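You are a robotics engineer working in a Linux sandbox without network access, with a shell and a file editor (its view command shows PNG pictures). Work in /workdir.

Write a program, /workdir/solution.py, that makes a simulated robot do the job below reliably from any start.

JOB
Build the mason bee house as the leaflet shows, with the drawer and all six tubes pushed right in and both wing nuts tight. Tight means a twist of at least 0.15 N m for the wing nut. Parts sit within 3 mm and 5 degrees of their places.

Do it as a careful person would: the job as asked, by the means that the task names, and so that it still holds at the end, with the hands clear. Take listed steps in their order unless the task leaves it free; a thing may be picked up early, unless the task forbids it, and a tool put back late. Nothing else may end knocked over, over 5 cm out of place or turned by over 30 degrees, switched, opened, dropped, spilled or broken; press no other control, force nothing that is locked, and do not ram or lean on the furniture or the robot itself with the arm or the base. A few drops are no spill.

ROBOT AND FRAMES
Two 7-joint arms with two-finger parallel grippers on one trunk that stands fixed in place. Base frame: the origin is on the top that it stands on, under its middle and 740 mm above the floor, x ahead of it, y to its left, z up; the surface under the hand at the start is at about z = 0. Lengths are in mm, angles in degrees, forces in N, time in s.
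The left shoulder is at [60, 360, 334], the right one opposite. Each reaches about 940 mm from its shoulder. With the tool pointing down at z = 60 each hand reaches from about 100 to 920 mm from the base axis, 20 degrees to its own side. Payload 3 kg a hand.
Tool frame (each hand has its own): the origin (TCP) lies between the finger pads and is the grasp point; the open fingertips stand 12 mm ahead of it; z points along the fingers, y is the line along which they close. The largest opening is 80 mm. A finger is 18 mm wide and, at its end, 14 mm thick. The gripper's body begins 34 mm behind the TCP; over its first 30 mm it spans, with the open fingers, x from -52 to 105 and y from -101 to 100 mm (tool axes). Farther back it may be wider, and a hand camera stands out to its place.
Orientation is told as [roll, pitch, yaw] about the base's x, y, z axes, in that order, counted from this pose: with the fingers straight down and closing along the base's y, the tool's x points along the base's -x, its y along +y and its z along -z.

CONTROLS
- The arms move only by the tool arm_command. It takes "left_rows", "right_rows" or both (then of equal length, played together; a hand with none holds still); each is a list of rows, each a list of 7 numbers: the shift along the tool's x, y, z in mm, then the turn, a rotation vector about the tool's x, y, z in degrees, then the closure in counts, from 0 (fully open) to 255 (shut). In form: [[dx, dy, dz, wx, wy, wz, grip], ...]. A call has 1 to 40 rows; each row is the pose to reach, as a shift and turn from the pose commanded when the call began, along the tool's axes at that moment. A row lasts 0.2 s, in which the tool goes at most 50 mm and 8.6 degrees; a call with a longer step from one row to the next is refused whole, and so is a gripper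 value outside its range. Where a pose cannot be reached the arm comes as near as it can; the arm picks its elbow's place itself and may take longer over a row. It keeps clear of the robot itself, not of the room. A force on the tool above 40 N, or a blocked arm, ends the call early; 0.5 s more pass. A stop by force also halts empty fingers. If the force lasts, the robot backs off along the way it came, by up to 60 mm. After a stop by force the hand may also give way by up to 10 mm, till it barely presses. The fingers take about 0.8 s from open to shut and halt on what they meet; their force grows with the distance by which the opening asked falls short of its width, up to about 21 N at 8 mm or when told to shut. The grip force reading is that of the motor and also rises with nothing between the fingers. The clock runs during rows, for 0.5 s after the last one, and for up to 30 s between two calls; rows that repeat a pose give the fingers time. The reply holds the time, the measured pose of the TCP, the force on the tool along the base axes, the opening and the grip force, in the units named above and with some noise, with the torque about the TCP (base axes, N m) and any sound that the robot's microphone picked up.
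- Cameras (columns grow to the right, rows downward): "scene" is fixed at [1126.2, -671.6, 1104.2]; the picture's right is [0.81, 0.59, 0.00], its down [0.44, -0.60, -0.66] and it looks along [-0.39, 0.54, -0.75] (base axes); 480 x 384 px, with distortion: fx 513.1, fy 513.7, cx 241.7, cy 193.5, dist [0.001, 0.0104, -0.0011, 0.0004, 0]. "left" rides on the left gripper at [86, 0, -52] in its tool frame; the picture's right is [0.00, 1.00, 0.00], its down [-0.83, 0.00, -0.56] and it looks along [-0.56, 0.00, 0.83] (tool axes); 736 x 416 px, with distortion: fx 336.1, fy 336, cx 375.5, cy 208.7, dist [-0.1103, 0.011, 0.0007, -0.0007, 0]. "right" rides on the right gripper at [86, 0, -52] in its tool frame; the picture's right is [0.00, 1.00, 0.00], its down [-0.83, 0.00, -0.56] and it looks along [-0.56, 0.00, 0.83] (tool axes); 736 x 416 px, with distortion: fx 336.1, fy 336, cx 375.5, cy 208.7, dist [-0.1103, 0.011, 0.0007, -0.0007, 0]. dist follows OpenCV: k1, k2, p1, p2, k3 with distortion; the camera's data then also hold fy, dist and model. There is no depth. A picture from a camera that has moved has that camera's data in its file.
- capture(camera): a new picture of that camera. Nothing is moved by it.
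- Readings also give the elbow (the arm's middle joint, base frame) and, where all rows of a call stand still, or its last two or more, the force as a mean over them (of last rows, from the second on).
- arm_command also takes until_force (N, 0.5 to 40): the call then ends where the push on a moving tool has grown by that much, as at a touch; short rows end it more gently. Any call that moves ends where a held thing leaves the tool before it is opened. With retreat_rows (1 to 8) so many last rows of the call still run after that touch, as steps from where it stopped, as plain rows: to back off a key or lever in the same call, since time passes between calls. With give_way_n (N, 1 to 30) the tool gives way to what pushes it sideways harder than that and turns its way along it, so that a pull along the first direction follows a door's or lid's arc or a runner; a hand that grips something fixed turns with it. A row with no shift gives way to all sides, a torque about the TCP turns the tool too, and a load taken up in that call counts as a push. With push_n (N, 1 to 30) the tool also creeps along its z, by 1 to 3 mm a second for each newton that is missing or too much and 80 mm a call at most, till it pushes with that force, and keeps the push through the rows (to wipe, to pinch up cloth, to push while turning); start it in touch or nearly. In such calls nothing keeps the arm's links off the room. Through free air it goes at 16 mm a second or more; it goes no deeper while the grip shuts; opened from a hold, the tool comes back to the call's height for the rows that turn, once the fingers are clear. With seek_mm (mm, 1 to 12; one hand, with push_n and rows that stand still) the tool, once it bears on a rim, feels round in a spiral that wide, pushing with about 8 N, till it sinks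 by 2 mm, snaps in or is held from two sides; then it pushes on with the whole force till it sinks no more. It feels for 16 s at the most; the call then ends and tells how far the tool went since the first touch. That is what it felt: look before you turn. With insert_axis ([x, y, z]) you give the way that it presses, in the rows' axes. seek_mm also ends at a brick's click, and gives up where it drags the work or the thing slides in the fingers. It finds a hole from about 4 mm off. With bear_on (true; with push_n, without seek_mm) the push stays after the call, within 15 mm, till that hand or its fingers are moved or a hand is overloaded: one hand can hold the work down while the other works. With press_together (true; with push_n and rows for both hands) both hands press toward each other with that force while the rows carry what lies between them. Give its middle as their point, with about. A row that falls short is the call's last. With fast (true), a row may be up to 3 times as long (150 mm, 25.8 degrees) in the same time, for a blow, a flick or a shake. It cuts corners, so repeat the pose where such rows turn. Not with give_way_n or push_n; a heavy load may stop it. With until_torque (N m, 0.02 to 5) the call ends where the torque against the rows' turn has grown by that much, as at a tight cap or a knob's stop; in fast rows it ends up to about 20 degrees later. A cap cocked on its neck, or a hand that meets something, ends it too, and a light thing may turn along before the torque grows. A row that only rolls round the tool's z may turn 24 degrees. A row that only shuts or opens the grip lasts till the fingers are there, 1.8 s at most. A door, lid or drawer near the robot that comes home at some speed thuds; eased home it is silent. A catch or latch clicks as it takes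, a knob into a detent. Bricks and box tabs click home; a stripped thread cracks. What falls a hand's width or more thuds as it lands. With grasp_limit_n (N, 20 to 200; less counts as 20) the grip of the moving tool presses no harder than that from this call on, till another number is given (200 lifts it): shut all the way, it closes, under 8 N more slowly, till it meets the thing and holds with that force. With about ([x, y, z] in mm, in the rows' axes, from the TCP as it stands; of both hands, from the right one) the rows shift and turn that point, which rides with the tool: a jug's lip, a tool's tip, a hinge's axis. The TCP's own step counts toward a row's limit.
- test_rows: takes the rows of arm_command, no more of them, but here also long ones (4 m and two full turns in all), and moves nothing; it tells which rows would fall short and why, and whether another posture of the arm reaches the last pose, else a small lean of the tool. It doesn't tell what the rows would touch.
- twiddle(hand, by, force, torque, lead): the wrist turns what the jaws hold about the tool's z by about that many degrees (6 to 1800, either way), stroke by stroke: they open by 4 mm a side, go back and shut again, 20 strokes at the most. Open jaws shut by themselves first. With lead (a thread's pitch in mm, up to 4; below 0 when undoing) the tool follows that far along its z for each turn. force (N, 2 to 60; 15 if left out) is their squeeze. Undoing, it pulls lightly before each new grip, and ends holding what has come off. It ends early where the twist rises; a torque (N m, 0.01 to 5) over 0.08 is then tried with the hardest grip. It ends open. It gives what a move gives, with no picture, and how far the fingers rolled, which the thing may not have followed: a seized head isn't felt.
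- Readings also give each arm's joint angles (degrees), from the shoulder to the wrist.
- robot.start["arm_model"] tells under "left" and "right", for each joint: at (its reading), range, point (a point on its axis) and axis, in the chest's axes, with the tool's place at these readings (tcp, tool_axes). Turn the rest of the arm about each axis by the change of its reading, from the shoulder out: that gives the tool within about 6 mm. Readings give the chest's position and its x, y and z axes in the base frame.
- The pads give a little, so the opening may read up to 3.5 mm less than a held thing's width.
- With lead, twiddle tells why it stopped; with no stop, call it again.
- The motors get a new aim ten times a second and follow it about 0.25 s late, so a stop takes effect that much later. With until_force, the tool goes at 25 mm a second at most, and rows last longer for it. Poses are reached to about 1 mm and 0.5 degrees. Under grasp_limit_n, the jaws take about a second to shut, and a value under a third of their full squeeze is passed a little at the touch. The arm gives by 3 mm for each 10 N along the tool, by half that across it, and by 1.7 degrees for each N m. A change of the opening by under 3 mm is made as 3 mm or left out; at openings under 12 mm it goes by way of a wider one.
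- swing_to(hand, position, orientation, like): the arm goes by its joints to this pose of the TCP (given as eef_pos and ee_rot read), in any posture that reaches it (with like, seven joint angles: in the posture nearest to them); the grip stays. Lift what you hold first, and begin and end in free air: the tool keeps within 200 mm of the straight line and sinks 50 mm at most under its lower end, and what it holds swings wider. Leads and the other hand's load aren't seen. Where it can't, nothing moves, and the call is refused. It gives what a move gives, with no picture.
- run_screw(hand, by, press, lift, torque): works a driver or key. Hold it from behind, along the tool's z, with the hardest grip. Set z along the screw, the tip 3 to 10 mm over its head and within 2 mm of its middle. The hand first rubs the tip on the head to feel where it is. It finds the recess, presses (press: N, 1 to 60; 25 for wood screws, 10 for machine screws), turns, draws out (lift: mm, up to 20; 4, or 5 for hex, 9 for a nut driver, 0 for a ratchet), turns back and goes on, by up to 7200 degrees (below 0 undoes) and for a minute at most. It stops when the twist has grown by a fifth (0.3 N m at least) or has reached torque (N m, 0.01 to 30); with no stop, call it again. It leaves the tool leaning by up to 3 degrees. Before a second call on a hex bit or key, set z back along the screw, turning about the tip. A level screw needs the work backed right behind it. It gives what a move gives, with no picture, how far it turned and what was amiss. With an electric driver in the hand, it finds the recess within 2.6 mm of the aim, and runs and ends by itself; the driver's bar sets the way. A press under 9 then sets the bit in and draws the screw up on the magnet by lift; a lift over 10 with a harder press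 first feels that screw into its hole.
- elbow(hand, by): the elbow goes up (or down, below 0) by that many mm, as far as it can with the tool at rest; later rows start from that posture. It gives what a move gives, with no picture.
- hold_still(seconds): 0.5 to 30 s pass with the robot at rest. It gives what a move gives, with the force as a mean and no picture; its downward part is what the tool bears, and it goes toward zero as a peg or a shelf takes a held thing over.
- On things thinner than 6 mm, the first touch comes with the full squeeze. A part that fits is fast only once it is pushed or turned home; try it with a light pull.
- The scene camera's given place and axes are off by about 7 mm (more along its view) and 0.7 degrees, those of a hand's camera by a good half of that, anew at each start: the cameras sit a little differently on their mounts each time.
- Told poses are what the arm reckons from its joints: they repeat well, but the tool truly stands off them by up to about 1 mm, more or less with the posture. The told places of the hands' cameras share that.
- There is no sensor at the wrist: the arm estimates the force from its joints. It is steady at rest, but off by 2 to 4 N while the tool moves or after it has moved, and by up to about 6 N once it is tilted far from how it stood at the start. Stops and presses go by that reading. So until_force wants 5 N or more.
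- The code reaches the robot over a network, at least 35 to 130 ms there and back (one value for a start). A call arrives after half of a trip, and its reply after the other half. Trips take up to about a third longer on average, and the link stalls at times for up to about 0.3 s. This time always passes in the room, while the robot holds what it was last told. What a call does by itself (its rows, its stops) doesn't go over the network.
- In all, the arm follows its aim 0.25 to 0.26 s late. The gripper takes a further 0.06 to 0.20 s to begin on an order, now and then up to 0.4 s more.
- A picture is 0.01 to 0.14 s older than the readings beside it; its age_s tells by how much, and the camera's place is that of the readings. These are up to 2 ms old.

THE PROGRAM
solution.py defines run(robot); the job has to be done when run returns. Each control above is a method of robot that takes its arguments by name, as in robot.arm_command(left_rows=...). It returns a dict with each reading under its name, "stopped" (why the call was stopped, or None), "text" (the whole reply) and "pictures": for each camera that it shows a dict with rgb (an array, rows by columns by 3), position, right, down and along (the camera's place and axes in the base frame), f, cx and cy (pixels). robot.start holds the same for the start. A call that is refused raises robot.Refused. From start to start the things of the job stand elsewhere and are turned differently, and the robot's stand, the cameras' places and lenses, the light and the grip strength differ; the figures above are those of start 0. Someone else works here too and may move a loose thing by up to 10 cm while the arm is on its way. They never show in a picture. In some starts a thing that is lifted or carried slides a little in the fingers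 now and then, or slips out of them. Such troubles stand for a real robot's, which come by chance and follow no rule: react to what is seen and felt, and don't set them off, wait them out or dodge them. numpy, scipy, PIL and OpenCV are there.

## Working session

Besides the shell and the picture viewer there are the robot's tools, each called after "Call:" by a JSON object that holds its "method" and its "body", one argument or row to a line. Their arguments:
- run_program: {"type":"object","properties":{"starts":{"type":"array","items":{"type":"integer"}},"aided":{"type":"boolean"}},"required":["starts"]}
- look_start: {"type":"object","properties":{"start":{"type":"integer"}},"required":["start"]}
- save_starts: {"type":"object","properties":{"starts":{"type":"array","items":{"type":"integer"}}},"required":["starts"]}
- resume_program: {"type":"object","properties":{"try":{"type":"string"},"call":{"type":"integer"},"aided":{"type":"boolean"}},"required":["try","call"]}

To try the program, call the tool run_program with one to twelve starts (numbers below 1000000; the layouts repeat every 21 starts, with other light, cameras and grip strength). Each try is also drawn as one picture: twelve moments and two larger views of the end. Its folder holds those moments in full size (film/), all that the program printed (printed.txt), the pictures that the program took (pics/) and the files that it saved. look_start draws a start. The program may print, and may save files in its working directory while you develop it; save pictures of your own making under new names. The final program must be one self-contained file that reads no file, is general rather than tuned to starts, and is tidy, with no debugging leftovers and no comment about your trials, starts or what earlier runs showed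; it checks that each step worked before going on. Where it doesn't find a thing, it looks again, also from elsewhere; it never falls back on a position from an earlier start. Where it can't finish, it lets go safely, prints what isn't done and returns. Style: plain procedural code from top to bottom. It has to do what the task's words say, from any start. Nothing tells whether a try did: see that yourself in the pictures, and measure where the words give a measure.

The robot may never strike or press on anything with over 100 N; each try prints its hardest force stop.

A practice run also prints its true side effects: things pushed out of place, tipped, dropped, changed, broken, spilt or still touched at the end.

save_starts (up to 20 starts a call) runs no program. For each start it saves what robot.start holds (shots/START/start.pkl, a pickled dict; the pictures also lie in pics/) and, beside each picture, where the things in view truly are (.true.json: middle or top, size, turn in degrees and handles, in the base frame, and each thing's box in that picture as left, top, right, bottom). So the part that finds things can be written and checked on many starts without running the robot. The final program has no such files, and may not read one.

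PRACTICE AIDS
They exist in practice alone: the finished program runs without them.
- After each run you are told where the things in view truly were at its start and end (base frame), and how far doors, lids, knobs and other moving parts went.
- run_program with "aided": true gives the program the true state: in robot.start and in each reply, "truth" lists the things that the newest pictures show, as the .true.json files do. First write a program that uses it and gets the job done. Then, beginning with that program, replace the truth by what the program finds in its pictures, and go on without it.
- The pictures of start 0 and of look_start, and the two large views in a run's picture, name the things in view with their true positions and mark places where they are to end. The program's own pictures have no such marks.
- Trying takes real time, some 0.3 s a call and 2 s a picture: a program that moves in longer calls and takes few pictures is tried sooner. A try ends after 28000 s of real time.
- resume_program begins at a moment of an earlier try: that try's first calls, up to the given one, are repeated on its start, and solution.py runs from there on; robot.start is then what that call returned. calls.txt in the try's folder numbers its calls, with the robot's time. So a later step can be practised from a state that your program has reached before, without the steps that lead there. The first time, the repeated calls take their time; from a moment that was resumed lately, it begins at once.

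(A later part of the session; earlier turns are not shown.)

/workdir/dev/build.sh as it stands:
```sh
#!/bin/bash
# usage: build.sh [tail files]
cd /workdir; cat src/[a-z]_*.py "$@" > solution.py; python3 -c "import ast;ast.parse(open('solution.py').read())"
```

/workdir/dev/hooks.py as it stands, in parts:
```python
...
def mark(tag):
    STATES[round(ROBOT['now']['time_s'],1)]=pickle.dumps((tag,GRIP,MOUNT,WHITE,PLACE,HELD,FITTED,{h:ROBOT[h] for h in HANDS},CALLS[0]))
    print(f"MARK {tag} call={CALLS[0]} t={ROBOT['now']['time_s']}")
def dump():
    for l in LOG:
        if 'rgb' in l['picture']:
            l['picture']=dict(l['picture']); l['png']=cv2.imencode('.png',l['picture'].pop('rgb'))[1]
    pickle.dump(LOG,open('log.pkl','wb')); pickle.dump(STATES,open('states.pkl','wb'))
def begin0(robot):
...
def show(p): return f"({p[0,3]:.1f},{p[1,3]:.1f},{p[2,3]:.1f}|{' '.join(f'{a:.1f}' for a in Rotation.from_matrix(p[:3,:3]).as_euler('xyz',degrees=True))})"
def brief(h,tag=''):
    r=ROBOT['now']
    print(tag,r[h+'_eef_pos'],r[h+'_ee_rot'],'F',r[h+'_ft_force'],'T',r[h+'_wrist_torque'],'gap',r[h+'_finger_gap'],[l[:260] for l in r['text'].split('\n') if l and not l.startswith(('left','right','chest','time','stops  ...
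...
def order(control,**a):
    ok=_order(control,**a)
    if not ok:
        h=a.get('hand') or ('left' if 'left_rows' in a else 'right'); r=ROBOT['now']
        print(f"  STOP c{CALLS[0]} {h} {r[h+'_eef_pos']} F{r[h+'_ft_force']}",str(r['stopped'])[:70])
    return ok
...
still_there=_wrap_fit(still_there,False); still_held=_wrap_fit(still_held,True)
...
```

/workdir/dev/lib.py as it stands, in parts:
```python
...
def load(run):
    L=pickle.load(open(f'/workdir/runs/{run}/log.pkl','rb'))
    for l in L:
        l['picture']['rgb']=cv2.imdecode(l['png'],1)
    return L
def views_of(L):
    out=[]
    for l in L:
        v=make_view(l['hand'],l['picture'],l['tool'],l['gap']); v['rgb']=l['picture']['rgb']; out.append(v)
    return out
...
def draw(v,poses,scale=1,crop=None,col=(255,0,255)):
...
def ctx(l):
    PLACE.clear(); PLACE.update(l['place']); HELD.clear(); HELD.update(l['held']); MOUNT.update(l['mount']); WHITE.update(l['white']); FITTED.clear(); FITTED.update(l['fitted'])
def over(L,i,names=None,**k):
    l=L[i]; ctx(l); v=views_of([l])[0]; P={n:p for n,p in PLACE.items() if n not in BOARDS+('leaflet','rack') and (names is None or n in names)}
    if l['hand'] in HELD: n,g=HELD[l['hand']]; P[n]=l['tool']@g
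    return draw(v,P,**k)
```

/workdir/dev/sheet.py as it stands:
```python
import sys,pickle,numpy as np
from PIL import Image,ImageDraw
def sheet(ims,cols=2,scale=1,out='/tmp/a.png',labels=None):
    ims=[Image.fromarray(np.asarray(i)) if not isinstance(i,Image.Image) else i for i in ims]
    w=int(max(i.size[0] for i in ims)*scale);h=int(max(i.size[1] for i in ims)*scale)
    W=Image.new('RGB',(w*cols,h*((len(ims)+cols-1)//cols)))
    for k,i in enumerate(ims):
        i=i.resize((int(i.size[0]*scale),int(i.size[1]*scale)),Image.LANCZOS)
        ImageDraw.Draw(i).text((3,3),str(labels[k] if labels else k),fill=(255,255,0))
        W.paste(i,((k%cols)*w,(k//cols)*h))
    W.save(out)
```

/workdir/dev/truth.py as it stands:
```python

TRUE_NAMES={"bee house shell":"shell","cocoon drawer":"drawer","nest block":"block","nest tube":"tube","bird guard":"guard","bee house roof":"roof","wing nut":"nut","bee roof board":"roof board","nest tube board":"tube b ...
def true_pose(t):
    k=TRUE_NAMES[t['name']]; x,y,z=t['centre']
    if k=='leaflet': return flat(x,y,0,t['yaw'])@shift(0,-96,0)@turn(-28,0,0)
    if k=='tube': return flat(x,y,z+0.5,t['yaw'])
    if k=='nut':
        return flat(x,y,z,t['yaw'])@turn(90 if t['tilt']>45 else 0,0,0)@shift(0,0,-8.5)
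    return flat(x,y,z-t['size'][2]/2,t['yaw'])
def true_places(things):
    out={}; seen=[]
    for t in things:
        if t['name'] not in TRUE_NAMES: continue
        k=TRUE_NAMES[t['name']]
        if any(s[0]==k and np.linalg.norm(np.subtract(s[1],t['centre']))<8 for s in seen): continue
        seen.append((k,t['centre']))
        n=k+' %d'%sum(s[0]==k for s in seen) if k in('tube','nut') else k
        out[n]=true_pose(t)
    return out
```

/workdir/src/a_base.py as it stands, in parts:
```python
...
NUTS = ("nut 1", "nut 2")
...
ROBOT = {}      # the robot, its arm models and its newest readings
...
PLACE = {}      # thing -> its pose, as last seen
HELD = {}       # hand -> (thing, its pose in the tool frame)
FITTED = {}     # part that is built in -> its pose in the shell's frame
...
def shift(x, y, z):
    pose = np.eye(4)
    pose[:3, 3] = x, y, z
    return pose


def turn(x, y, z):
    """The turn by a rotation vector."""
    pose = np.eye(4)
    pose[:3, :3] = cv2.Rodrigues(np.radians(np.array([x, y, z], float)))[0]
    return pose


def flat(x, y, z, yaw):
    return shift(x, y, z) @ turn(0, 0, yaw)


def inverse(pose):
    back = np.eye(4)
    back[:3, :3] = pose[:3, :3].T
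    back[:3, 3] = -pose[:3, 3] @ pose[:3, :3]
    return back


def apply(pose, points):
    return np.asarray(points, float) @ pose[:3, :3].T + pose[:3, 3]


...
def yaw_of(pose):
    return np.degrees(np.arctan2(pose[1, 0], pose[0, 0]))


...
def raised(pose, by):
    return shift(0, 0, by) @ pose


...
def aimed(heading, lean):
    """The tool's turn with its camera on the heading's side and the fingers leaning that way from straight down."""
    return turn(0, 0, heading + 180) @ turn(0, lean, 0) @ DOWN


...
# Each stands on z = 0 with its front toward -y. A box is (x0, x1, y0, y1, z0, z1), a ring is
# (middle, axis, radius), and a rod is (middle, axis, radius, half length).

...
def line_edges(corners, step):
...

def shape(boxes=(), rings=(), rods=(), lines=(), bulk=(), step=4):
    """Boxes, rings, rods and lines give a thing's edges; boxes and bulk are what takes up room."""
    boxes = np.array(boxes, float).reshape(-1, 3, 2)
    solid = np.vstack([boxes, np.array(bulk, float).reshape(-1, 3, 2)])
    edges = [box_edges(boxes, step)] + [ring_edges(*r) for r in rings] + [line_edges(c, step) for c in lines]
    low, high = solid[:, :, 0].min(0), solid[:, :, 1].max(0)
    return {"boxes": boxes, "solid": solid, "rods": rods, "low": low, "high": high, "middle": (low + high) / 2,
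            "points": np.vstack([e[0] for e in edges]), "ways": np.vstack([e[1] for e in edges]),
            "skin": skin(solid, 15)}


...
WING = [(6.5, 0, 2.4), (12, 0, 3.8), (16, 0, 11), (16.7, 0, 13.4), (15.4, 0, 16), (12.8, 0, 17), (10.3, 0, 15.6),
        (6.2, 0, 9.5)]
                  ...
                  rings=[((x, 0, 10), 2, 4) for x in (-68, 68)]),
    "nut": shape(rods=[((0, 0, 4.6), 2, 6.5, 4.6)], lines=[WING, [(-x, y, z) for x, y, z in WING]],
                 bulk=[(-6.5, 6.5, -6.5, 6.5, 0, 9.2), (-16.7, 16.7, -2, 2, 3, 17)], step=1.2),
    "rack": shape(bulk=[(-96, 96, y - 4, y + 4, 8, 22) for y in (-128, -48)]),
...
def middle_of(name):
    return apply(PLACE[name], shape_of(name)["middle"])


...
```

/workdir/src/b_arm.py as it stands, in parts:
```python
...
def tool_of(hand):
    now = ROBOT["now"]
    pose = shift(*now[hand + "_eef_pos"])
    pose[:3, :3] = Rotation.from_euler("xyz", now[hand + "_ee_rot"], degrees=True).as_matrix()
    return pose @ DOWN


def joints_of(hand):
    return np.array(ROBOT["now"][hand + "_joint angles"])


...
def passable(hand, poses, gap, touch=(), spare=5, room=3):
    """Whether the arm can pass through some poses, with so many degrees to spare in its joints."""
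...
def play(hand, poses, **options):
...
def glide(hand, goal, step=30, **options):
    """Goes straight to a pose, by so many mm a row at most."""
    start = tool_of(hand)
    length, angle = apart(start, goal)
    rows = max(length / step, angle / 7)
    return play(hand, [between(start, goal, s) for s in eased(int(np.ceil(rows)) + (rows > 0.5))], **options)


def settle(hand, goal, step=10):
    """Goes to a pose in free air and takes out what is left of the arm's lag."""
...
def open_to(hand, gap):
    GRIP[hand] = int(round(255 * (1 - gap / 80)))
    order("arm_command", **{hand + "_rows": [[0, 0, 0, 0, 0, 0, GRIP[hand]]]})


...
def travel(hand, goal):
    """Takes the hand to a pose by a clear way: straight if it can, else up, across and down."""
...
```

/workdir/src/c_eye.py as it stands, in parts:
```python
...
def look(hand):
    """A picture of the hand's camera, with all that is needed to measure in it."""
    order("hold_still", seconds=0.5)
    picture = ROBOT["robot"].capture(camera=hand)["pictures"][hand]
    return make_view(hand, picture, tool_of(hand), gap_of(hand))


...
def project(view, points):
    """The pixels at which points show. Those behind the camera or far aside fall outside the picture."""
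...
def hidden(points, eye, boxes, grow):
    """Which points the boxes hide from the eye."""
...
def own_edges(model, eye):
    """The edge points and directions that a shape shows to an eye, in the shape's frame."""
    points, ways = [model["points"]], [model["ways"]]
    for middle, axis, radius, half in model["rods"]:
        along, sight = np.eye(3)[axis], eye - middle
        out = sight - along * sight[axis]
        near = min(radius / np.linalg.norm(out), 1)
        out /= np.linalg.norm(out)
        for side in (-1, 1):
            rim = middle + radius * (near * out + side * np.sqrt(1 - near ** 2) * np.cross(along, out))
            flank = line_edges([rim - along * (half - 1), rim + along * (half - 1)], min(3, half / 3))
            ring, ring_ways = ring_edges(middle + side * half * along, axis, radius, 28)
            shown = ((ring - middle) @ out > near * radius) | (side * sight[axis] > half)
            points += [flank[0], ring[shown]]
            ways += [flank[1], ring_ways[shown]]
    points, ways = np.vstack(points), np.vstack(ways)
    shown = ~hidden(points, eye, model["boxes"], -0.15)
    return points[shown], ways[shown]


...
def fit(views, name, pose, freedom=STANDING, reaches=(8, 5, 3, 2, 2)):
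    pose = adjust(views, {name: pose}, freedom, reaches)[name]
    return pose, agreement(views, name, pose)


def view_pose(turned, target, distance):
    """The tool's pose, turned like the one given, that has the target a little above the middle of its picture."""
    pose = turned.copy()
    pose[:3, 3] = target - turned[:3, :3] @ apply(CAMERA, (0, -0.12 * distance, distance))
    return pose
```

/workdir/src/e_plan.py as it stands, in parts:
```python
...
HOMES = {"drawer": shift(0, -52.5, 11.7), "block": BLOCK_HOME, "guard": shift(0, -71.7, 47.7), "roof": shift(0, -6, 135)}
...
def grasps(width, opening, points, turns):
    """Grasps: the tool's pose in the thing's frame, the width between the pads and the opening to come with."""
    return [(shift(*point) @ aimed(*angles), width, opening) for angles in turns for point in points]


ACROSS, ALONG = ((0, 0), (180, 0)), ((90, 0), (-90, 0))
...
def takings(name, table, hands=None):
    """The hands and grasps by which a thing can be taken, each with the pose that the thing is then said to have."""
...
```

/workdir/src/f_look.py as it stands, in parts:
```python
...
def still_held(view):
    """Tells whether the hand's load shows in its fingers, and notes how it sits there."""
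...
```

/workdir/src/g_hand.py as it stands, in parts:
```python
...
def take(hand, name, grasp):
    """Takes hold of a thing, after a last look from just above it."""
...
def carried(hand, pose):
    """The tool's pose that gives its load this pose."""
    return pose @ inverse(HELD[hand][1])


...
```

Call:
{"method": "run_program", "body": {
  "starts": [4]
}}

```text
start 4: the program ran to its end; ended at 116 s after 73 calls; force stops 0; side effects: none; picture: runs/017_start4/film.png
truly, at the start (base frame, mm): bee house shell middle [522.0, 69.0, 78.0], turned 96.0 degrees; cocoon drawer middle [649.0, 275.0, 21.0], turned 90.0 degrees; nest block middle [397.0, -260.0, 50.0], turned -66.0 degrees; nest tube middle [633.0, -255.0, 22.0], turned 90.0 degrees; nest tube middle [633.0, -223.0, 22.0], turned 90.0 degrees; nest tube middle [633.0, -191.0, 22.0], turned 90.0 degrees; nest tube middle [633.0, -159.0, 22.0], turned 90.0 degrees; nest tube middle [633.0, -127.0, 22.0], turned 90.0 degrees; nest tube middle [633.0, -95.0, 22.0], turned 90.0 degrees; bird guard middle [595.0, 410.0, 52.0], turned -180.0 degrees; bee house roof middle [484.0, 285.0, 22.0], turned 90.0 degrees; wing nut middle [500.0, -105.0, 16.0], turned 90.0 degrees; wing nut middle [443.0, -112.0, 15.0], turned -124.0 degrees; bee roof board middle [545.0, 310.0, 13.0], turned 90.0 degrees; nest tube board middle [545.0, -175.0, 11.0], turned 90.0 degrees; bee house leaflet middle [206.0, -6.0, 133.0], turned 88.0 degrees
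truly, at the end (base frame, mm): bee house shell middle [522.0, 69.0, 78.0], turned 96.0 degrees; cocoon drawer middle [649.0, 275.0, 21.0], turned 90.0 degrees; nest block middle [397.0, -260.0, 50.0], turned -66.0 degrees; nest tube middle [633.0, -255.0, 22.0], turned 90.0 degrees; nest tube middle [633.0, -223.0, 22.0], turned 90.0 degrees; nest tube middle [633.0, -191.0, 22.0], turned 90.0 degrees; nest tube middle [633.0, -159.0, 22.0], turned 90.0 degrees; nest tube middle [633.0, -127.0, 22.0], turned 90.0 degrees; nest tube middle [633.0, -95.0, 22.0], turned 90.0 degrees; bird guard middle [595.0, 410.0, 52.0], turned -180.0 degrees; bee house roof middle [529.0, 70.0, 150.0], turned 96.0 degrees; wing nut middle [500.0, -105.0, 16.0], turned 90.0 degrees; wing nut middle [443.0, -112.0, 15.0], turned -124.0 degrees
MARK survey call=23 t=33.6
  v6 shell (0.1,0.5,0.6|0.3 0.1 -0.1) 0.89
  v7 roof (0.2,-1.0,0.8|0.1 0.6 -0.1) 0.92
  v8 held roof (0.9,0.6,0.5|0.0 -0.2 -0.1) 0.87
  v9 held roof (0.2,-0.2,-0.2|0.1 -0.0 0.1) 0.86
  v10 held roof (0.0,-0.0,-0.1|-0.1 0.0 0.0) 0.86
  v11 held roof (-0.1,0.1,0.2|-0.0 0.0 0.0) 0.85
bring(left,roof) -> True c66
  v12 shell LOST(0.0,0.0,0.0|0.0 0.0 0.0) 0.00
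  v12 roof (0.0,-0.3,0.1|0.1 0.4 0.2) 0.78
MARK roof call=73 t=115.9
```

```bash
cd /workdir && cat > /tmp/v.py <<'EOF'
exec(open('/workdir/dev/lib.py').read())
L=load('017_start4')
from PIL import Image
import os
fs=sorted(os.listdir('runs/017_start4/film')); print(fs)
sheet([over(L,11,[]),over(L,12,['shell','roof'])]+[Image.open('runs/017_start4/film/'+f).convert('RGB') for f in fs[-2:]],2)
EOF
python3 /tmp/v.py
```

```text
['00_0s.png', '01_13s.png', '02_18s.png', '03_29s.png', '04_55s.png', '05_66s.png', '06_72s.png', '07_83s.png', '08_89s.png', '09_101s.png', '10_108s.png', '11_116s.png']
```

View /tmp/a.png

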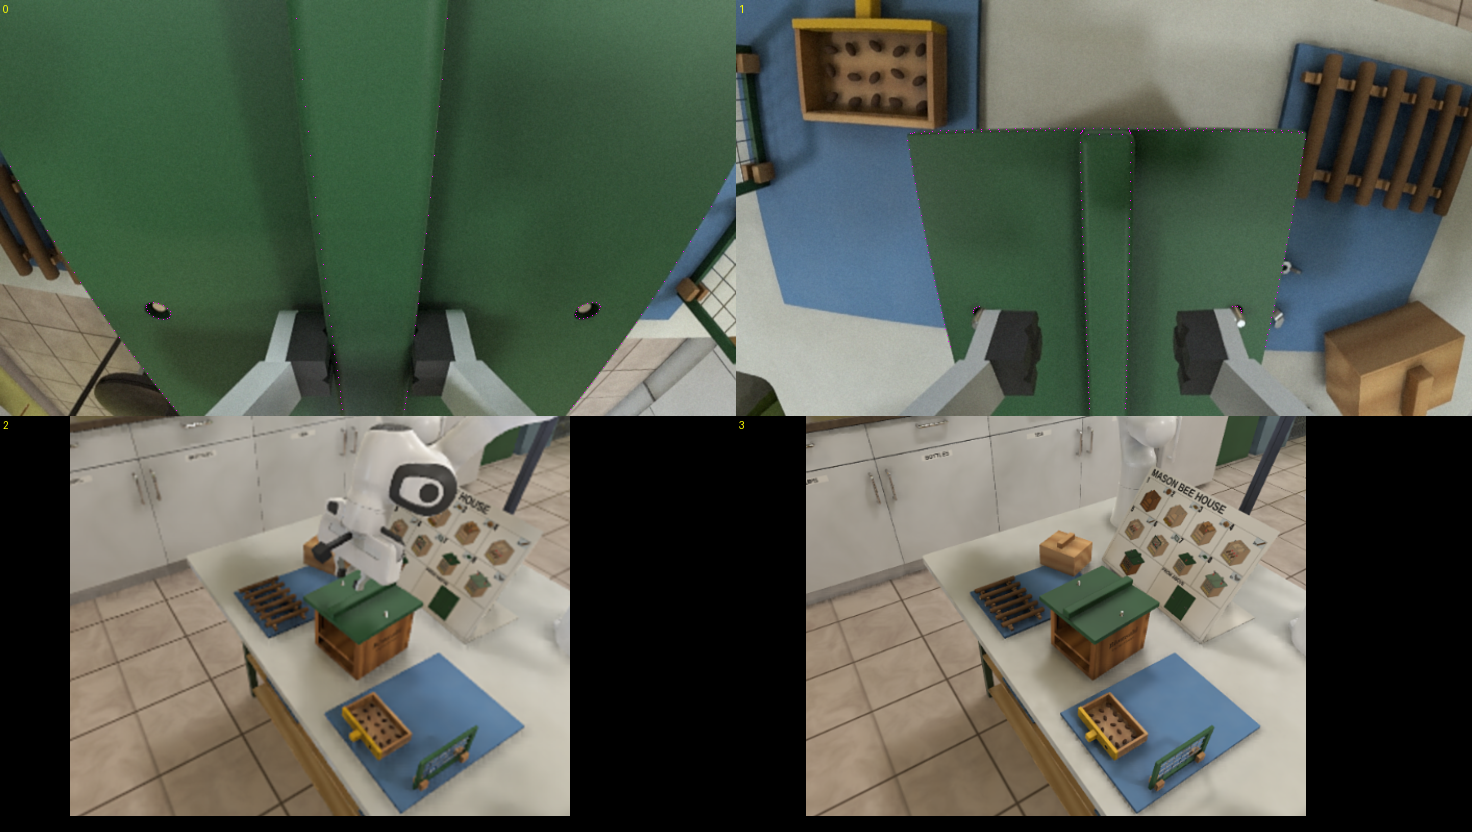

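```bash
cd /workdir && cat > dev/t4.py <<'EOF'
def run(robot):
    tag=begin0(robot)
    try:
        h='right'
        print([show(PLACE[n]) for n in NUTS])
        PLACE['nut 1']=flat(500,-105,8,90); PLACE['nut 2']=flat(443,-112,14.5,-124)@turn(90,0,0)@shift(0,0,-8.5)
        open_to(h,80)
        for n in NUTS:
            for hd,ln,d in ((180,0,130),(-90,0,130),(0,0,130),(180,30,130)):
                p=view_pose(aimed(hd,ln),middle_of(n),d+40)
                if passable(h,[p],80) and travel(h,p): v=look(h); print(n,hd,ln,v['id'])
        n='nut 1'
        G=grasps(33.4,46,[(0,0,17)],ALONG)
        hand,g,_=next(takings(n,{'nut':G},(h,)))
        print(take(h,n,g)); brief(h,'took')
        glide(h,raised(tool_of(h),30),8); still_held(look(h))
        FITTED['roof']=HOMES['roof']
        stud=PLACE['roof']@shift(-68,0,21)
        if stud[1,3]>PLACE['roof'][1,3]: stud=PLACE['roof']@shift(68,0,21)
        goal=shift(*stud[:3,3])@aimed(yaw_of(PLACE['roof'])+90,0)@inverse(g[0])@g[0]
        nutgoal=goal@inverse(g[0]); nutgoal[:3,3]=stud[:3,3]
        print(travel(h,carried(h,raised(nutgoal,25))))
        v=look(h); still_held(v); still_there(v,'roof')
        settle(h,carried(h,raised(nutgoal,6)))
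        v=look(h); still_held(v); still_there(v,'roof'); print(show(nutgoal)); brief(h)
        mark('over')
    finally: dump()
EOF
dev/build.sh dev/hooks.py dev/t4.py
```

```text
(no output)
```

Call:
{"method": "resume_program", "body": {
  "try": "017_start4",
  "call": 73
}}

```text
start 4: the program crashed; ended at 123 s after 8 calls; force stops 0; side effects: none; picture: runs/018_start4/film.png
truly, at the start (base frame, mm): bee house shell middle [522.0, 69.0, 78.0], turned 96.0 degrees; cocoon drawer middle [649.0, 275.0, 21.0], turned 90.0 degrees; nest block middle [397.0, -260.0, 50.0], turned -66.0 degrees; nest tube middle [633.0, -255.0, 22.0], turned 90.0 degrees; nest tube middle [633.0, -223.0, 22.0], turned 90.0 degrees; nest tube middle [633.0, -191.0, 22.0], turned 90.0 degrees; nest tube middle [633.0, -159.0, 22.0], turned 90.0 degrees; nest tube middle [633.0, -127.0, 22.0], turned 90.0 degrees; nest tube middle [633.0, -95.0, 22.0], turned 90.0 degrees; bird guard middle [595.0, 410.0, 52.0], turned -180.0 degrees; bee house roof middle [484.0, 285.0, 22.0], turned 90.0 degrees; wing nut middle [500.0, -105.0, 16.0], turned 90.0 degrees; wing nut middle [443.0, -112.0, 15.0], turned -124.0 degrees; bee roof board middle [545.0, 310.0, 13.0], turned 90.0 degrees; nest tube board middle [545.0, -175.0, 11.0], turned 90.0 degrees; bee house leaflet middle [206.0, -6.0, 133.0], turned 88.0 degrees
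truly, at the end (base frame, mm): bee house shell middle [522.0, 69.0, 78.0], turned 96.0 degrees; cocoon drawer middle [649.0, 275.0, 21.0], turned 90.0 degrees; nest block middle [397.0, -260.0, 50.0], turned -66.0 degrees; nest tube middle [633.0, -255.0, 22.0], turned 90.0 degrees; nest tube middle [633.0, -223.0, 22.0], turned 90.0 degrees; nest tube middle [633.0, -191.0, 22.0], turned 90.0 degrees; nest tube middle [633.0, -159.0, 22.0], turned 90.0 degrees; nest tube middle [633.0, -127.0, 22.0], turned 90.0 degrees; nest tube middle [633.0, -95.0, 22.0], turned 90.0 degrees; bird guard middle [595.0, 410.0, 52.0], turned -180.0 degrees; bee house roof middle [529.0, 70.0, 150.0], turned 96.0 degrees; wing nut middle [500.0, -105.0, 16.0], turned 90.0 degrees; wing nut middle [443.0, -112.0, 15.0], turned -124.0 degrees; nest tube board middle [545.0, -175.0, 11.0], turned 90.0 degrees; bee house leaflet middle [206.0, -6.0, 133.0], turned 88.0 degrees; bee roof board middle [545.0, 310.0, 13.0], turned 90.0 degrees
resumed roof /workdir/runs/017_start4/states.pkl
['(445.0,-112.5,8.0|0.0 0.0 0.0)', '(500.0,-102.5,8.0|0.0 0.0 0.0)']
nut 1 -90 0 0
nut 2 -90 0 1
Traceback (most recent call last):
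  File "solution.py", line 1407, in run
    hand,g,_=next(takings(n,{'nut':G},(h,)))
             ~~~~^^^^^^^^^^^^^^^^^^^^^^^^^^^
StopIteration
```

```bash
cd /workdir && cat > /tmp/v.py <<'EOF'
exec(open('/workdir/dev/lib.py').read())
L=load('018_start4'); ims=[]
for i,l in enumerate(L):
    ctx(l); v=views_of([l])[0]; ims.append(v['rgb'])
for i,l in enumerate(L):
    ctx(l); v=views_of([l])[0]; n=NUTS[i]
    p,sc=fit([v],n,PLACE[n],(3,3,0.3,1,1,10)); print(show(PLACE[n]),show(p),sc)
    px=project(v,middle_of(n)); ims.append(draw(v,{n:p},scale=6,crop=(px[0]-61,px[1]-34,122,69)))
sheet(ims,2)
EOF
python3 /tmp/v.py
```

```text
(500.0,-105.0,8.0|0.0 0.0 90.0) (500.7,-105.5,8.0|0.3 -0.0 90.7) 0.55963993
(450.0,-116.8,14.5|90.0 0.0 -124.0) (448.8,-118.1,18.7|88.9 -3.6 -123.5) 0.8893034
```

View /tmp/a.png

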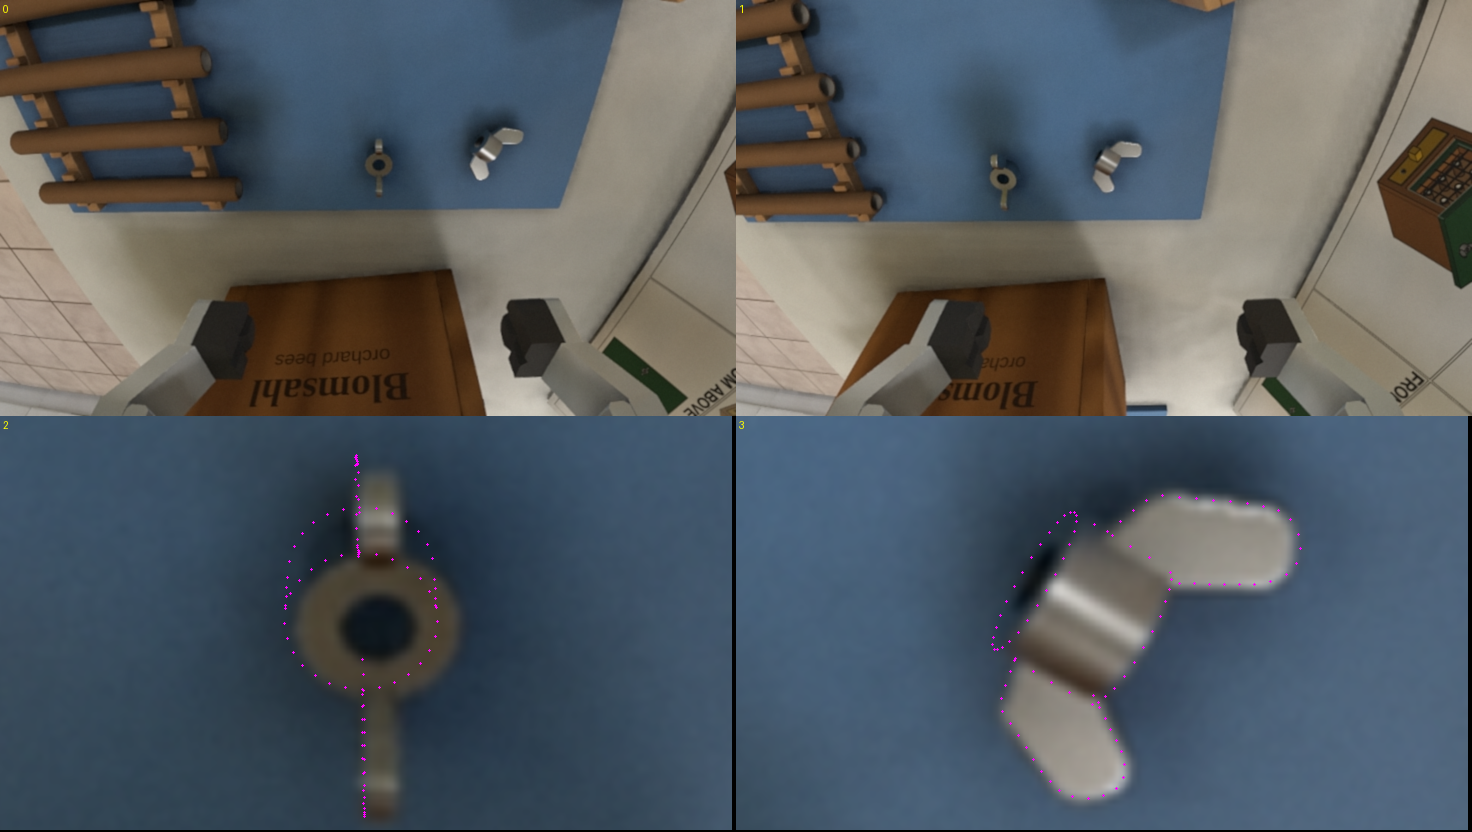

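```bash
cd /workdir && python3 - <<'EOF'
p='src/a_base.py'; s=open(p).read()
s=s.replace('''def shape(boxes=(), rings=(), rods=(), lines=(), bulk=(), step=4):
    """Boxes, rings, rods and lines give a thing's edges; boxes and bulk are what takes up room."""''','''def shape(boxes=(), rings=(), rods=(), lines=(), plates=(), bulk=(), step=4):
    """Boxes, rings, rods, lines and plates give a thing's edges; boxes and bulk are what takes up room."""''')
s=s.replace('''"rods": rods, "low": low''','''"rods": rods, "plates": [(*line_edges(c, step), half) for c, half in plates],
            "low": low''')
s=s.replace('''(middle, axis, radius), and a rod is (middle, axis, radius, half length).''','''(middle, axis, radius), a rod is (middle, axis, radius, half length), and a plate is (outline, half thickness).''')
s=s.replace('''    "nut": shape(rods=[((0, 0, 4.6), 2, 6.5, 4.6)], lines=[WING, [(-x, y, z) for x, y, z in WING]],
''','''    "nut": shape(rods=[((0, 0, 4.6), 2, 6.4, 4.6)], plates=[(WING, 1.6), ([(-x, y, z) for x, y, z in WING[::-1]], 1.6)],
''')
open(p,'w').write(s)
p='src/c_eye.py'; s=open(p).read()
s=s.replace('''    points, ways = np.vstack(points), np.vstack(ways)
    shown = ~hidden(points, eye, model["boxes"], -0.15)''','''    for outline, outline_ways, half in model["plates"]:
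        facing = (np.cross((0, 1, 0), outline_ways) * (eye - outline)).sum(1) > 0
        for side in (-1, 1):
            shown = facing != (side * eye[1] > half)
            points.append(outline[shown] + (0, side * half, 0))
            ways.append(outline_ways[shown])
    points, ways = np.vstack(points), np.vstack(ways)
    shown = ~hidden(points, eye, model["boxes"], -0.15)''')
open(p,'w').write(s)
EOF
cat > dev/t4.py <<'EOF'
def run(robot):
    tag=begin0(robot)
    try:
        h='right'
        PLACE['nut 1']=flat(500,-105,8,90); PLACE['nut 2']=flat(443,-112,14.5,-124)@turn(90,0,0)@shift(0,0,-8.5)
        open_to(h,80)
        for n in NUTS:
            for hd,ln,d in ((180,20,210),(-135,0,150),(-45,30,170)):
                p=view_pose(aimed(hd,ln),middle_of(n),d)
                if passable(h,[p],80) and travel(h,p): v=look(h); print(n,hd,ln,v['id'])
        n='nut 1'
        G=grasps(13,30,[(0,0,14)],ACROSS)
        hand,g,_=next(takings(n,{'nut':G},(h,)))
        print(take(h,n,g)); brief(h,'took')
        glide(h,raised(tool_of(h),30),8); still_held(look(h))
        FITTED['roof']=HOMES['roof']
        stud=PLACE['roof']@shift(-68,0,21)
        if stud[1,3]>PLACE['roof'][1,3]: stud=PLACE['roof']@shift(68,0,21)
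        goal=shift(*stud[:3,3])@aimed(-90,0)
        nutgoal=goal@inverse(g[0]); nutgoal[:3,3]=stud[:3,3]
        print(travel(h,carried(h,raised(nutgoal,25))))
        v=look(h); still_held(v); still_there(v,'roof')
        settle(h,carried(h,raised(nutgoal,6)))
        v=look(h); still_held(v); still_there(v,'roof'); print(show(nutgoal)); brief(h)
        mark('over')
    finally: dump()
EOF
dev/build.sh dev/hooks.py dev/t4.py
```

```text
(no output)
```

Call:
{"method": "resume_program", "body": {
  "try": "017_start4",
  "call": 73
}}

```text
start 4: the program ran to its end; ended at 162 s after 44 calls; force stops 0; side effects: bee nut0 is still touched; picture: runs/019_start4/film.png
truly, at the start (base frame, mm): bee house shell middle [522.0, 69.0, 78.0], turned 96.0 degrees; cocoon drawer middle [649.0, 275.0, 21.0], turned 90.0 degrees; nest block middle [397.0, -260.0, 50.0], turned -66.0 degrees; nest tube middle [633.0, -255.0, 22.0], turned 90.0 degrees; nest tube middle [633.0, -223.0, 22.0], turned 90.0 degrees; nest tube middle [633.0, -191.0, 22.0], turned 90.0 degrees; nest tube middle [633.0, -159.0, 22.0], turned 90.0 degrees; nest tube middle [633.0, -127.0, 22.0], turned 90.0 degrees; nest tube middle [633.0, -95.0, 22.0], turned 90.0 degrees; bird guard middle [595.0, 410.0, 52.0], turned -180.0 degrees; bee house roof middle [484.0, 285.0, 22.0], turned 90.0 degrees; wing nut middle [500.0, -105.0, 16.0], turned 90.0 degrees; wing nut middle [443.0, -112.0, 15.0], turned -124.0 degrees; bee roof board middle [545.0, 310.0, 13.0], turned 90.0 degrees; nest tube board middle [545.0, -175.0, 11.0], turned 90.0 degrees; bee house leaflet middle [206.0, -6.0, 133.0], turned 88.0 degrees
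truly, at the end (base frame, mm): bee house shell middle [522.0, 69.0, 78.0], turned 96.0 degrees; cocoon drawer middle [649.0, 275.0, 21.0], turned 90.0 degrees; nest block middle [397.0, -260.0, 50.0], turned -66.0 degrees; nest tube middle [633.0, -255.0, 22.0], turned 90.0 degrees; nest tube middle [633.0, -223.0, 22.0], turned 90.0 degrees; nest tube middle [633.0, -191.0, 22.0], turned 90.0 degrees; nest tube middle [633.0, -159.0, 22.0], turned 90.0 degrees; nest tube middle [633.0, -127.0, 22.0], turned 90.0 degrees; nest tube middle [633.0, -95.0, 22.0], turned 90.0 degrees; bird guard middle [595.0, 410.0, 52.0], turned -180.0 degrees; bee house roof middle [529.0, 70.0, 150.0], turned 96.0 degrees; wing nut middle [537.0, 5.0, 172.0], turned 90.0 degrees; wing nut middle [442.0, -114.0, 15.0], turned -124.0 degrees; nest tube board middle [545.0, -175.0, 11.0], turned 90.0 degrees; bee house leaflet middle [206.0, -6.0, 133.0], turned 88.0 degrees; bee roof board middle [545.0, 310.0, 13.0], turned 90.0 degrees
resumed roof /workdir/runs/017_start4/states.pkl
nut 1 180 20 0
nut 2 180 20 1
nut 2 -135 0 2
  v3 nut 1 (-0.1,1.0,0.0|-0.0 0.0 0.2) 0.73
True
took [499.4, -105.2, 22.3] [0.1, -0.1, 90.4] F [-0.2, 0.8, 0.3] T [-0.17, 0.18, -0.08] gap 12.6 []
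  v4 held nut 1 (-0.7,0.0,2.1|-0.1 -1.6 -0.2) 0.72
True
  v5 held nut 1 (-0.9,0.7,0.2|0.4 -1.1 -0.4) 0.81
  v5 roof (-0.9,1.1,-0.1|-0.1 -0.3 0.0) 0.74
  v6 held nut 1 (-0.3,-0.3,0.3|0.2 -0.3 0.2) 0.80
  v6 roof (-0.2,0.0,0.0|-0.1 0.2 -0.1) 0.77
(536.3,3.1,159.5|0.0 0.0 90.0)
 [537.0, 4.9, 177.7] [-0.3, 2.2, 90.8] F [0.3, -0.6, 1.3] T [0.01, -0.1, 0.09] gap 12.6 []
MARK over call=117 t=161.8
```

```bash
cd /workdir && cat > /tmp/v.py <<'EOF'
exec(open('/workdir/dev/lib.py').read())
L=load('019_start4'); ims=[]
for i in (0,2,3,4,5,6):
    l=L[i]; ctx(L[min(i+1,6)]); v=views_of([l])[0]; n='nut 2' if i==2 else 'nut 1'
    p=PLACE[n] if n in PLACE else v['tool']@HELD['right'][1]
    if i==3: p=flat(499.2,-105.1,8,90)
    if i<4: HELD.clear()
    px=project(v,apply(p,(0,0,5))); s=6 if i<4 else 3
    ims.append(draw(v,{n:p},scale=s,crop=(px[0]-300/s,px[1]-200/s,600/s,400/s)))
sheet(ims,3)
EOF
python3 /tmp/v.py
```

```text
(no output)
```

View /tmp/a.png

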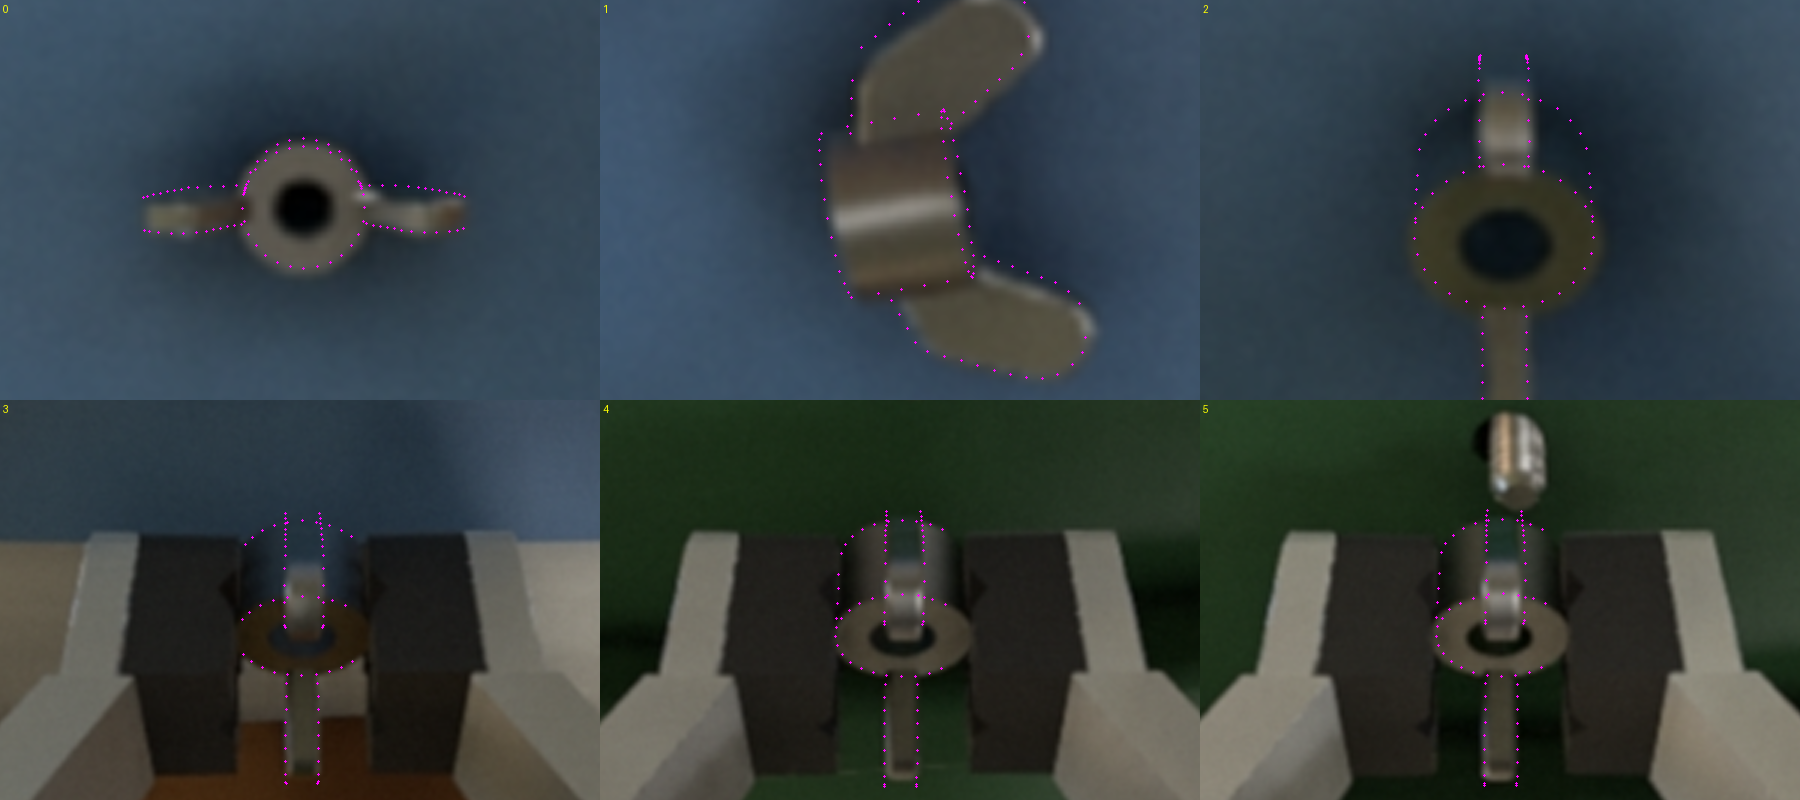

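```bash
cd /workdir && cat > dev/t5.py <<'EOF'
def run(robot):
    tag=begin0(robot)
    try:
        h='right'
        goal=shift(535.2,2.2,177)@aimed(-90,0)
        settle(h,goal); brief(h,'over')
        glide(h,raised(goal,-14),1.5,until_force=6); brief(h,'touch')
        order('hold_still',seconds=0.5); brief(h,'still')
        look(h)
        play(h,[tool_of(h)]*3,push_n=8,seek_mm=4); brief(h,'seek')
        look(h); mark('sought')
        for k in range(2):
            play(h,[tool_of(h)@turn(0,0,a) for a in range(15,61,15)],push_n=6); brief(h,'turn')
        look(h); mark('turned')
        order('twiddle',hand=h,by=720,force=20,torque=0.25,lead=1); brief(h,'tw'); print(joints_of(h))
        look(h)
    finally: dump()
EOF
dev/build.sh dev/hooks.py dev/t5.py
```

```text
(no output)
```

Call:
{"method": "resume_program", "body": {
  "try": "019_start4",
  "call": 117
}}

```text
start 4: the program ran to its end; ended at 255 s after 20 calls; force stops 0; side effects: none; picture: runs/020_start4/film.png
truly, at the start (base frame, mm): bee house shell middle [522.0, 69.0, 78.0], turned 96.0 degrees; cocoon drawer middle [649.0, 275.0, 21.0], turned 90.0 degrees; nest block middle [397.0, -260.0, 50.0], turned -66.0 degrees; nest tube middle [633.0, -255.0, 22.0], turned 90.0 degrees; nest tube middle [633.0, -223.0, 22.0], turned 90.0 degrees; nest tube middle [633.0, -191.0, 22.0], turned 90.0 degrees; nest tube middle [633.0, -159.0, 22.0], turned 90.0 degrees; nest tube middle [633.0, -127.0, 22.0], turned 90.0 degrees; nest tube middle [633.0, -95.0, 22.0], turned 90.0 degrees; bird guard middle [595.0, 410.0, 52.0], turned -180.0 degrees; bee house roof middle [484.0, 285.0, 22.0], turned 90.0 degrees; wing nut middle [500.0, -105.0, 16.0], turned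 90.0 degrees; wing nut middle [443.0, -112.0, 15.0], turned -124.0 degrees; bee roof board middle [545.0, 310.0, 13.0], turned 90.0 degrees; nest tube board middle [545.0, -175.0, 11.0], turned 90.0 degrees; bee house leaflet middle [206.0, -6.0, 133.0], turned 88.0 degrees
truly, at the end (base frame, mm): bee house shell middle [526.0, 69.0, 78.0], turned 93.0 degrees; cocoon drawer middle [649.0, 275.0, 21.0], turned 90.0 degrees; nest block middle [397.0, -260.0, 50.0], turned -66.0 degrees; nest tube middle [633.0, -255.0, 22.0], turned 90.0 degrees; nest tube middle [633.0, -223.0, 22.0], turned 90.0 degrees; nest tube middle [633.0, -191.0, 22.0], turned 90.0 degrees; nest tube middle [633.0, -159.0, 22.0], turned 90.0 degrees; nest tube middle [633.0, -127.0, 22.0], turned 90.0 degrees; nest tube middle [633.0, -95.0, 22.0], turned 90.0 degrees; bird guard middle [595.0, 410.0, 52.0], turned -180.0 degrees; bee house roof middle [530.0, 69.0, 150.0], turned 93.0 degrees; wing nut middle [535.0, 1.0, 159.0], turned -7.0 degrees; wing nut middle [442.0, -114.0, 15.0], turned -124.0 degrees; nest tube board middle [545.0, -175.0, 11.0], turned 90.0 degrees; bee house leaflet middle [206.0, -6.0, 133.0], turned 88.0 degrees; bee roof board middle [545.0, 310.0, 13.0], turned 90.0 degrees
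resumed over /workdir/runs/019_start4/states.pkl
over [534.8, 2.0, 176.4] [-0.2, -0.3, 90.3] F [0.1, -0.1, 0.7] T [-0.04, 0.12, -0.08] gap 12.6 []
  STOP c124 right [535.6, 2.4, 167.4] F[0.1, -0.6, 0.4] stopped in row 10 (right hand): the force on the tool changed by as mu
touch [535.6, 2.4, 167.4] [0.0, 0.0, 89.9] F [0.1, -0.6, 0.4] T [0.08, 0.03, -0.02] gap 12.6 ["stopped in row 10 (right hand): the force on the tool changed by as much as was asked; the commanded pose now lies on the row's line, as far along as the tool got"]
still [535.1, 2.4, 167.4] [0.0, 0.0, 89.9] F [1.4, -2.2, 0.4] T [0.05, 0.04, -0.06] gap 12.6 []
seek [535.5, 3.3, 164.5] [-0.1, -0.2, 90.1] F [-1.5, 1.0, 7.1] T [-0.15, 0.04, 0.0] gap 12.6 ['the right tool went since the first touch: [0.5, 0.7, -2.9]']
MARK sought call=130 t=190.2
turn [535.2, 3.5, 164.3] [0.1, -0.1, 29.9] F [1.7, 1.6, 5.7] T [-0.17, 0.27, -0.12] gap 12.6 []
turn [535.3, 3.6, 164.1] [0.0, 0.0, -29.9] F [0.1, 0.4, 6.2] T [-0.03, -0.01, -0.16] gap 12.6 []
MARK turned call=134 t=194.0
tw [533.8, 2.2, 160.8] [0.0, 0.3, -29.8] F [0.4, 1.7, -0.5] T [-0.15, -0.1, -0.04] gap 42.2 ['fingers rolled: 720.0', 'strokes: 5']
[ 53.5  22.1 -16.7 116.8   9.6  42.5  60.7]
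```

```bash
cd /workdir && cat > dev/t5.py <<'EOF'
def run(robot):
    tag=begin0(robot)
    try:
        h='right'
        for k in range(3):
            order('twiddle',hand=h,by=1800,force=20,torque=0.25,lead=1); brief(h,'tw'); print(joints_of(h)[6],ROBOT['now']['time_s'], ROBOT['now']['stopped'],[k for k in ROBOT['now'] if not k.startswith(('left','right'))])
            look(h)
    finally: dump()
EOF
dev/build.sh dev/hooks.py dev/t5.py; cat > /tmp/v.py <<'EOF'
exec(open('/workdir/dev/lib.py').read())
L=load(sys.argv[1]); 
sheet([views_of([l])[0]['rgb'][200:416,248:508] for l in L],4,scale=1.6)
EOF
python3 /tmp/v.py 020_start4; cp /tmp/v.py dev/crops.py; cp /tmp/a.png /tmp/b.png
```

```text
(no output)
```

Call:
{"method": "resume_program", "body": {
  "try": "020_start4",
  "call": 134
}}

```text
start 4: the program ran to its end; ended at 380 s after 9 calls; force stops 0; side effects: none; picture: runs/021_start4/film.png
truly, at the start (base frame, mm): bee house shell middle [522.0, 69.0, 78.0], turned 96.0 degrees; cocoon drawer middle [649.0, 275.0, 21.0], turned 90.0 degrees; nest block middle [397.0, -260.0, 50.0], turned -66.0 degrees; nest tube middle [633.0, -255.0, 22.0], turned 90.0 degrees; nest tube middle [633.0, -223.0, 22.0], turned 90.0 degrees; nest tube middle [633.0, -191.0, 22.0], turned 90.0 degrees; nest tube middle [633.0, -159.0, 22.0], turned 90.0 degrees; nest tube middle [633.0, -127.0, 22.0], turned 90.0 degrees; nest tube middle [633.0, -95.0, 22.0], turned 90.0 degrees; bird guard middle [595.0, 410.0, 52.0], turned -180.0 degrees; bee house roof middle [484.0, 285.0, 22.0], turned 90.0 degrees; wing nut middle [500.0, -105.0, 16.0], turned 90.0 degrees; wing nut middle [443.0, -112.0, 15.0], turned -124.0 degrees; bee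 roof board middle [545.0, 310.0, 13.0], turned 90.0 degrees; nest tube board middle [545.0, -175.0, 11.0], turned 90.0 degrees; bee house leaflet middle [206.0, -6.0, 133.0], turned 88.0 degrees
truly, at the end (base frame, mm): bee house shell middle [525.0, 68.0, 78.0], turned 89.0 degrees; cocoon drawer middle [649.0, 275.0, 21.0], turned 90.0 degrees; nest block middle [397.0, -260.0, 50.0], turned -66.0 degrees; nest tube middle [633.0, -255.0, 22.0], turned 90.0 degrees; nest tube middle [633.0, -223.0, 22.0], turned 90.0 degrees; nest tube middle [633.0, -191.0, 22.0], turned 90.0 degrees; nest tube middle [633.0, -159.0, 22.0], turned 90.0 degrees; nest tube middle [633.0, -127.0, 22.0], turned 90.0 degrees; nest tube middle [633.0, -95.0, 22.0], turned 90.0 degrees; bird guard middle [595.0, 410.0, 52.0], turned -180.0 degrees; bee house roof middle [531.0, 68.0, 150.0], turned 90.0 degrees; wing nut middle [530.0, 0.0, 159.0], turned -123.0 degrees; wing nut middle [442.0, -114.0, 15.0], turned -124.0 degrees; nest tube board middle [545.0, -175.0, 11.0], turned 90.0 degrees; bee house leaflet middle [206.0, -6.0, 133.0], turned 88.0 degrees; bee roof board middle [545.0, 310.0, 13.0], turned 90.0 degrees
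resumed turned /workdir/runs/020_start4/states.pkl
tw [533.3, 2.7, 161.0] [-0.1, 0.2, -99.7] F [-0.2, 1.7, -0.9] T [-0.16, -0.06, 0.01] gap 42.2 ['fingers rolled: 790.0', 'strokes: 5']
118.8 254.8 None ['stopped', 'text', 'time_s', 'chest position', 'chest axes', 'fingers rolled', 'strokes', 'pictures']
tw [531.8, 1.4, 160.9] [-0.1, 0.2, -100.4] F [0.6, -0.2, -0.7] T [0.01, 0.15, -0.1] gap 20.4 ['fingers rolled: 900.0', 'strokes: 6']
119.1 316.6 None ['stopped', 'text', 'time_s', 'chest position', 'chest axes', 'fingers rolled', 'strokes', 'pictures']
tw [529.0, 0.3, 159.9] [-0.1, 0.2, -101.2] F [-0.1, 0.2, -0.4] T [-0.07, -0.06, -0.15] gap 20.4 ['fingers rolled: 900.0', 'strokes: 6']
118.7 378.4 None ['stopped', 'text', 'time_s', 'chest position', 'chest axes', 'fingers rolled', 'strokes', 'pictures']
```

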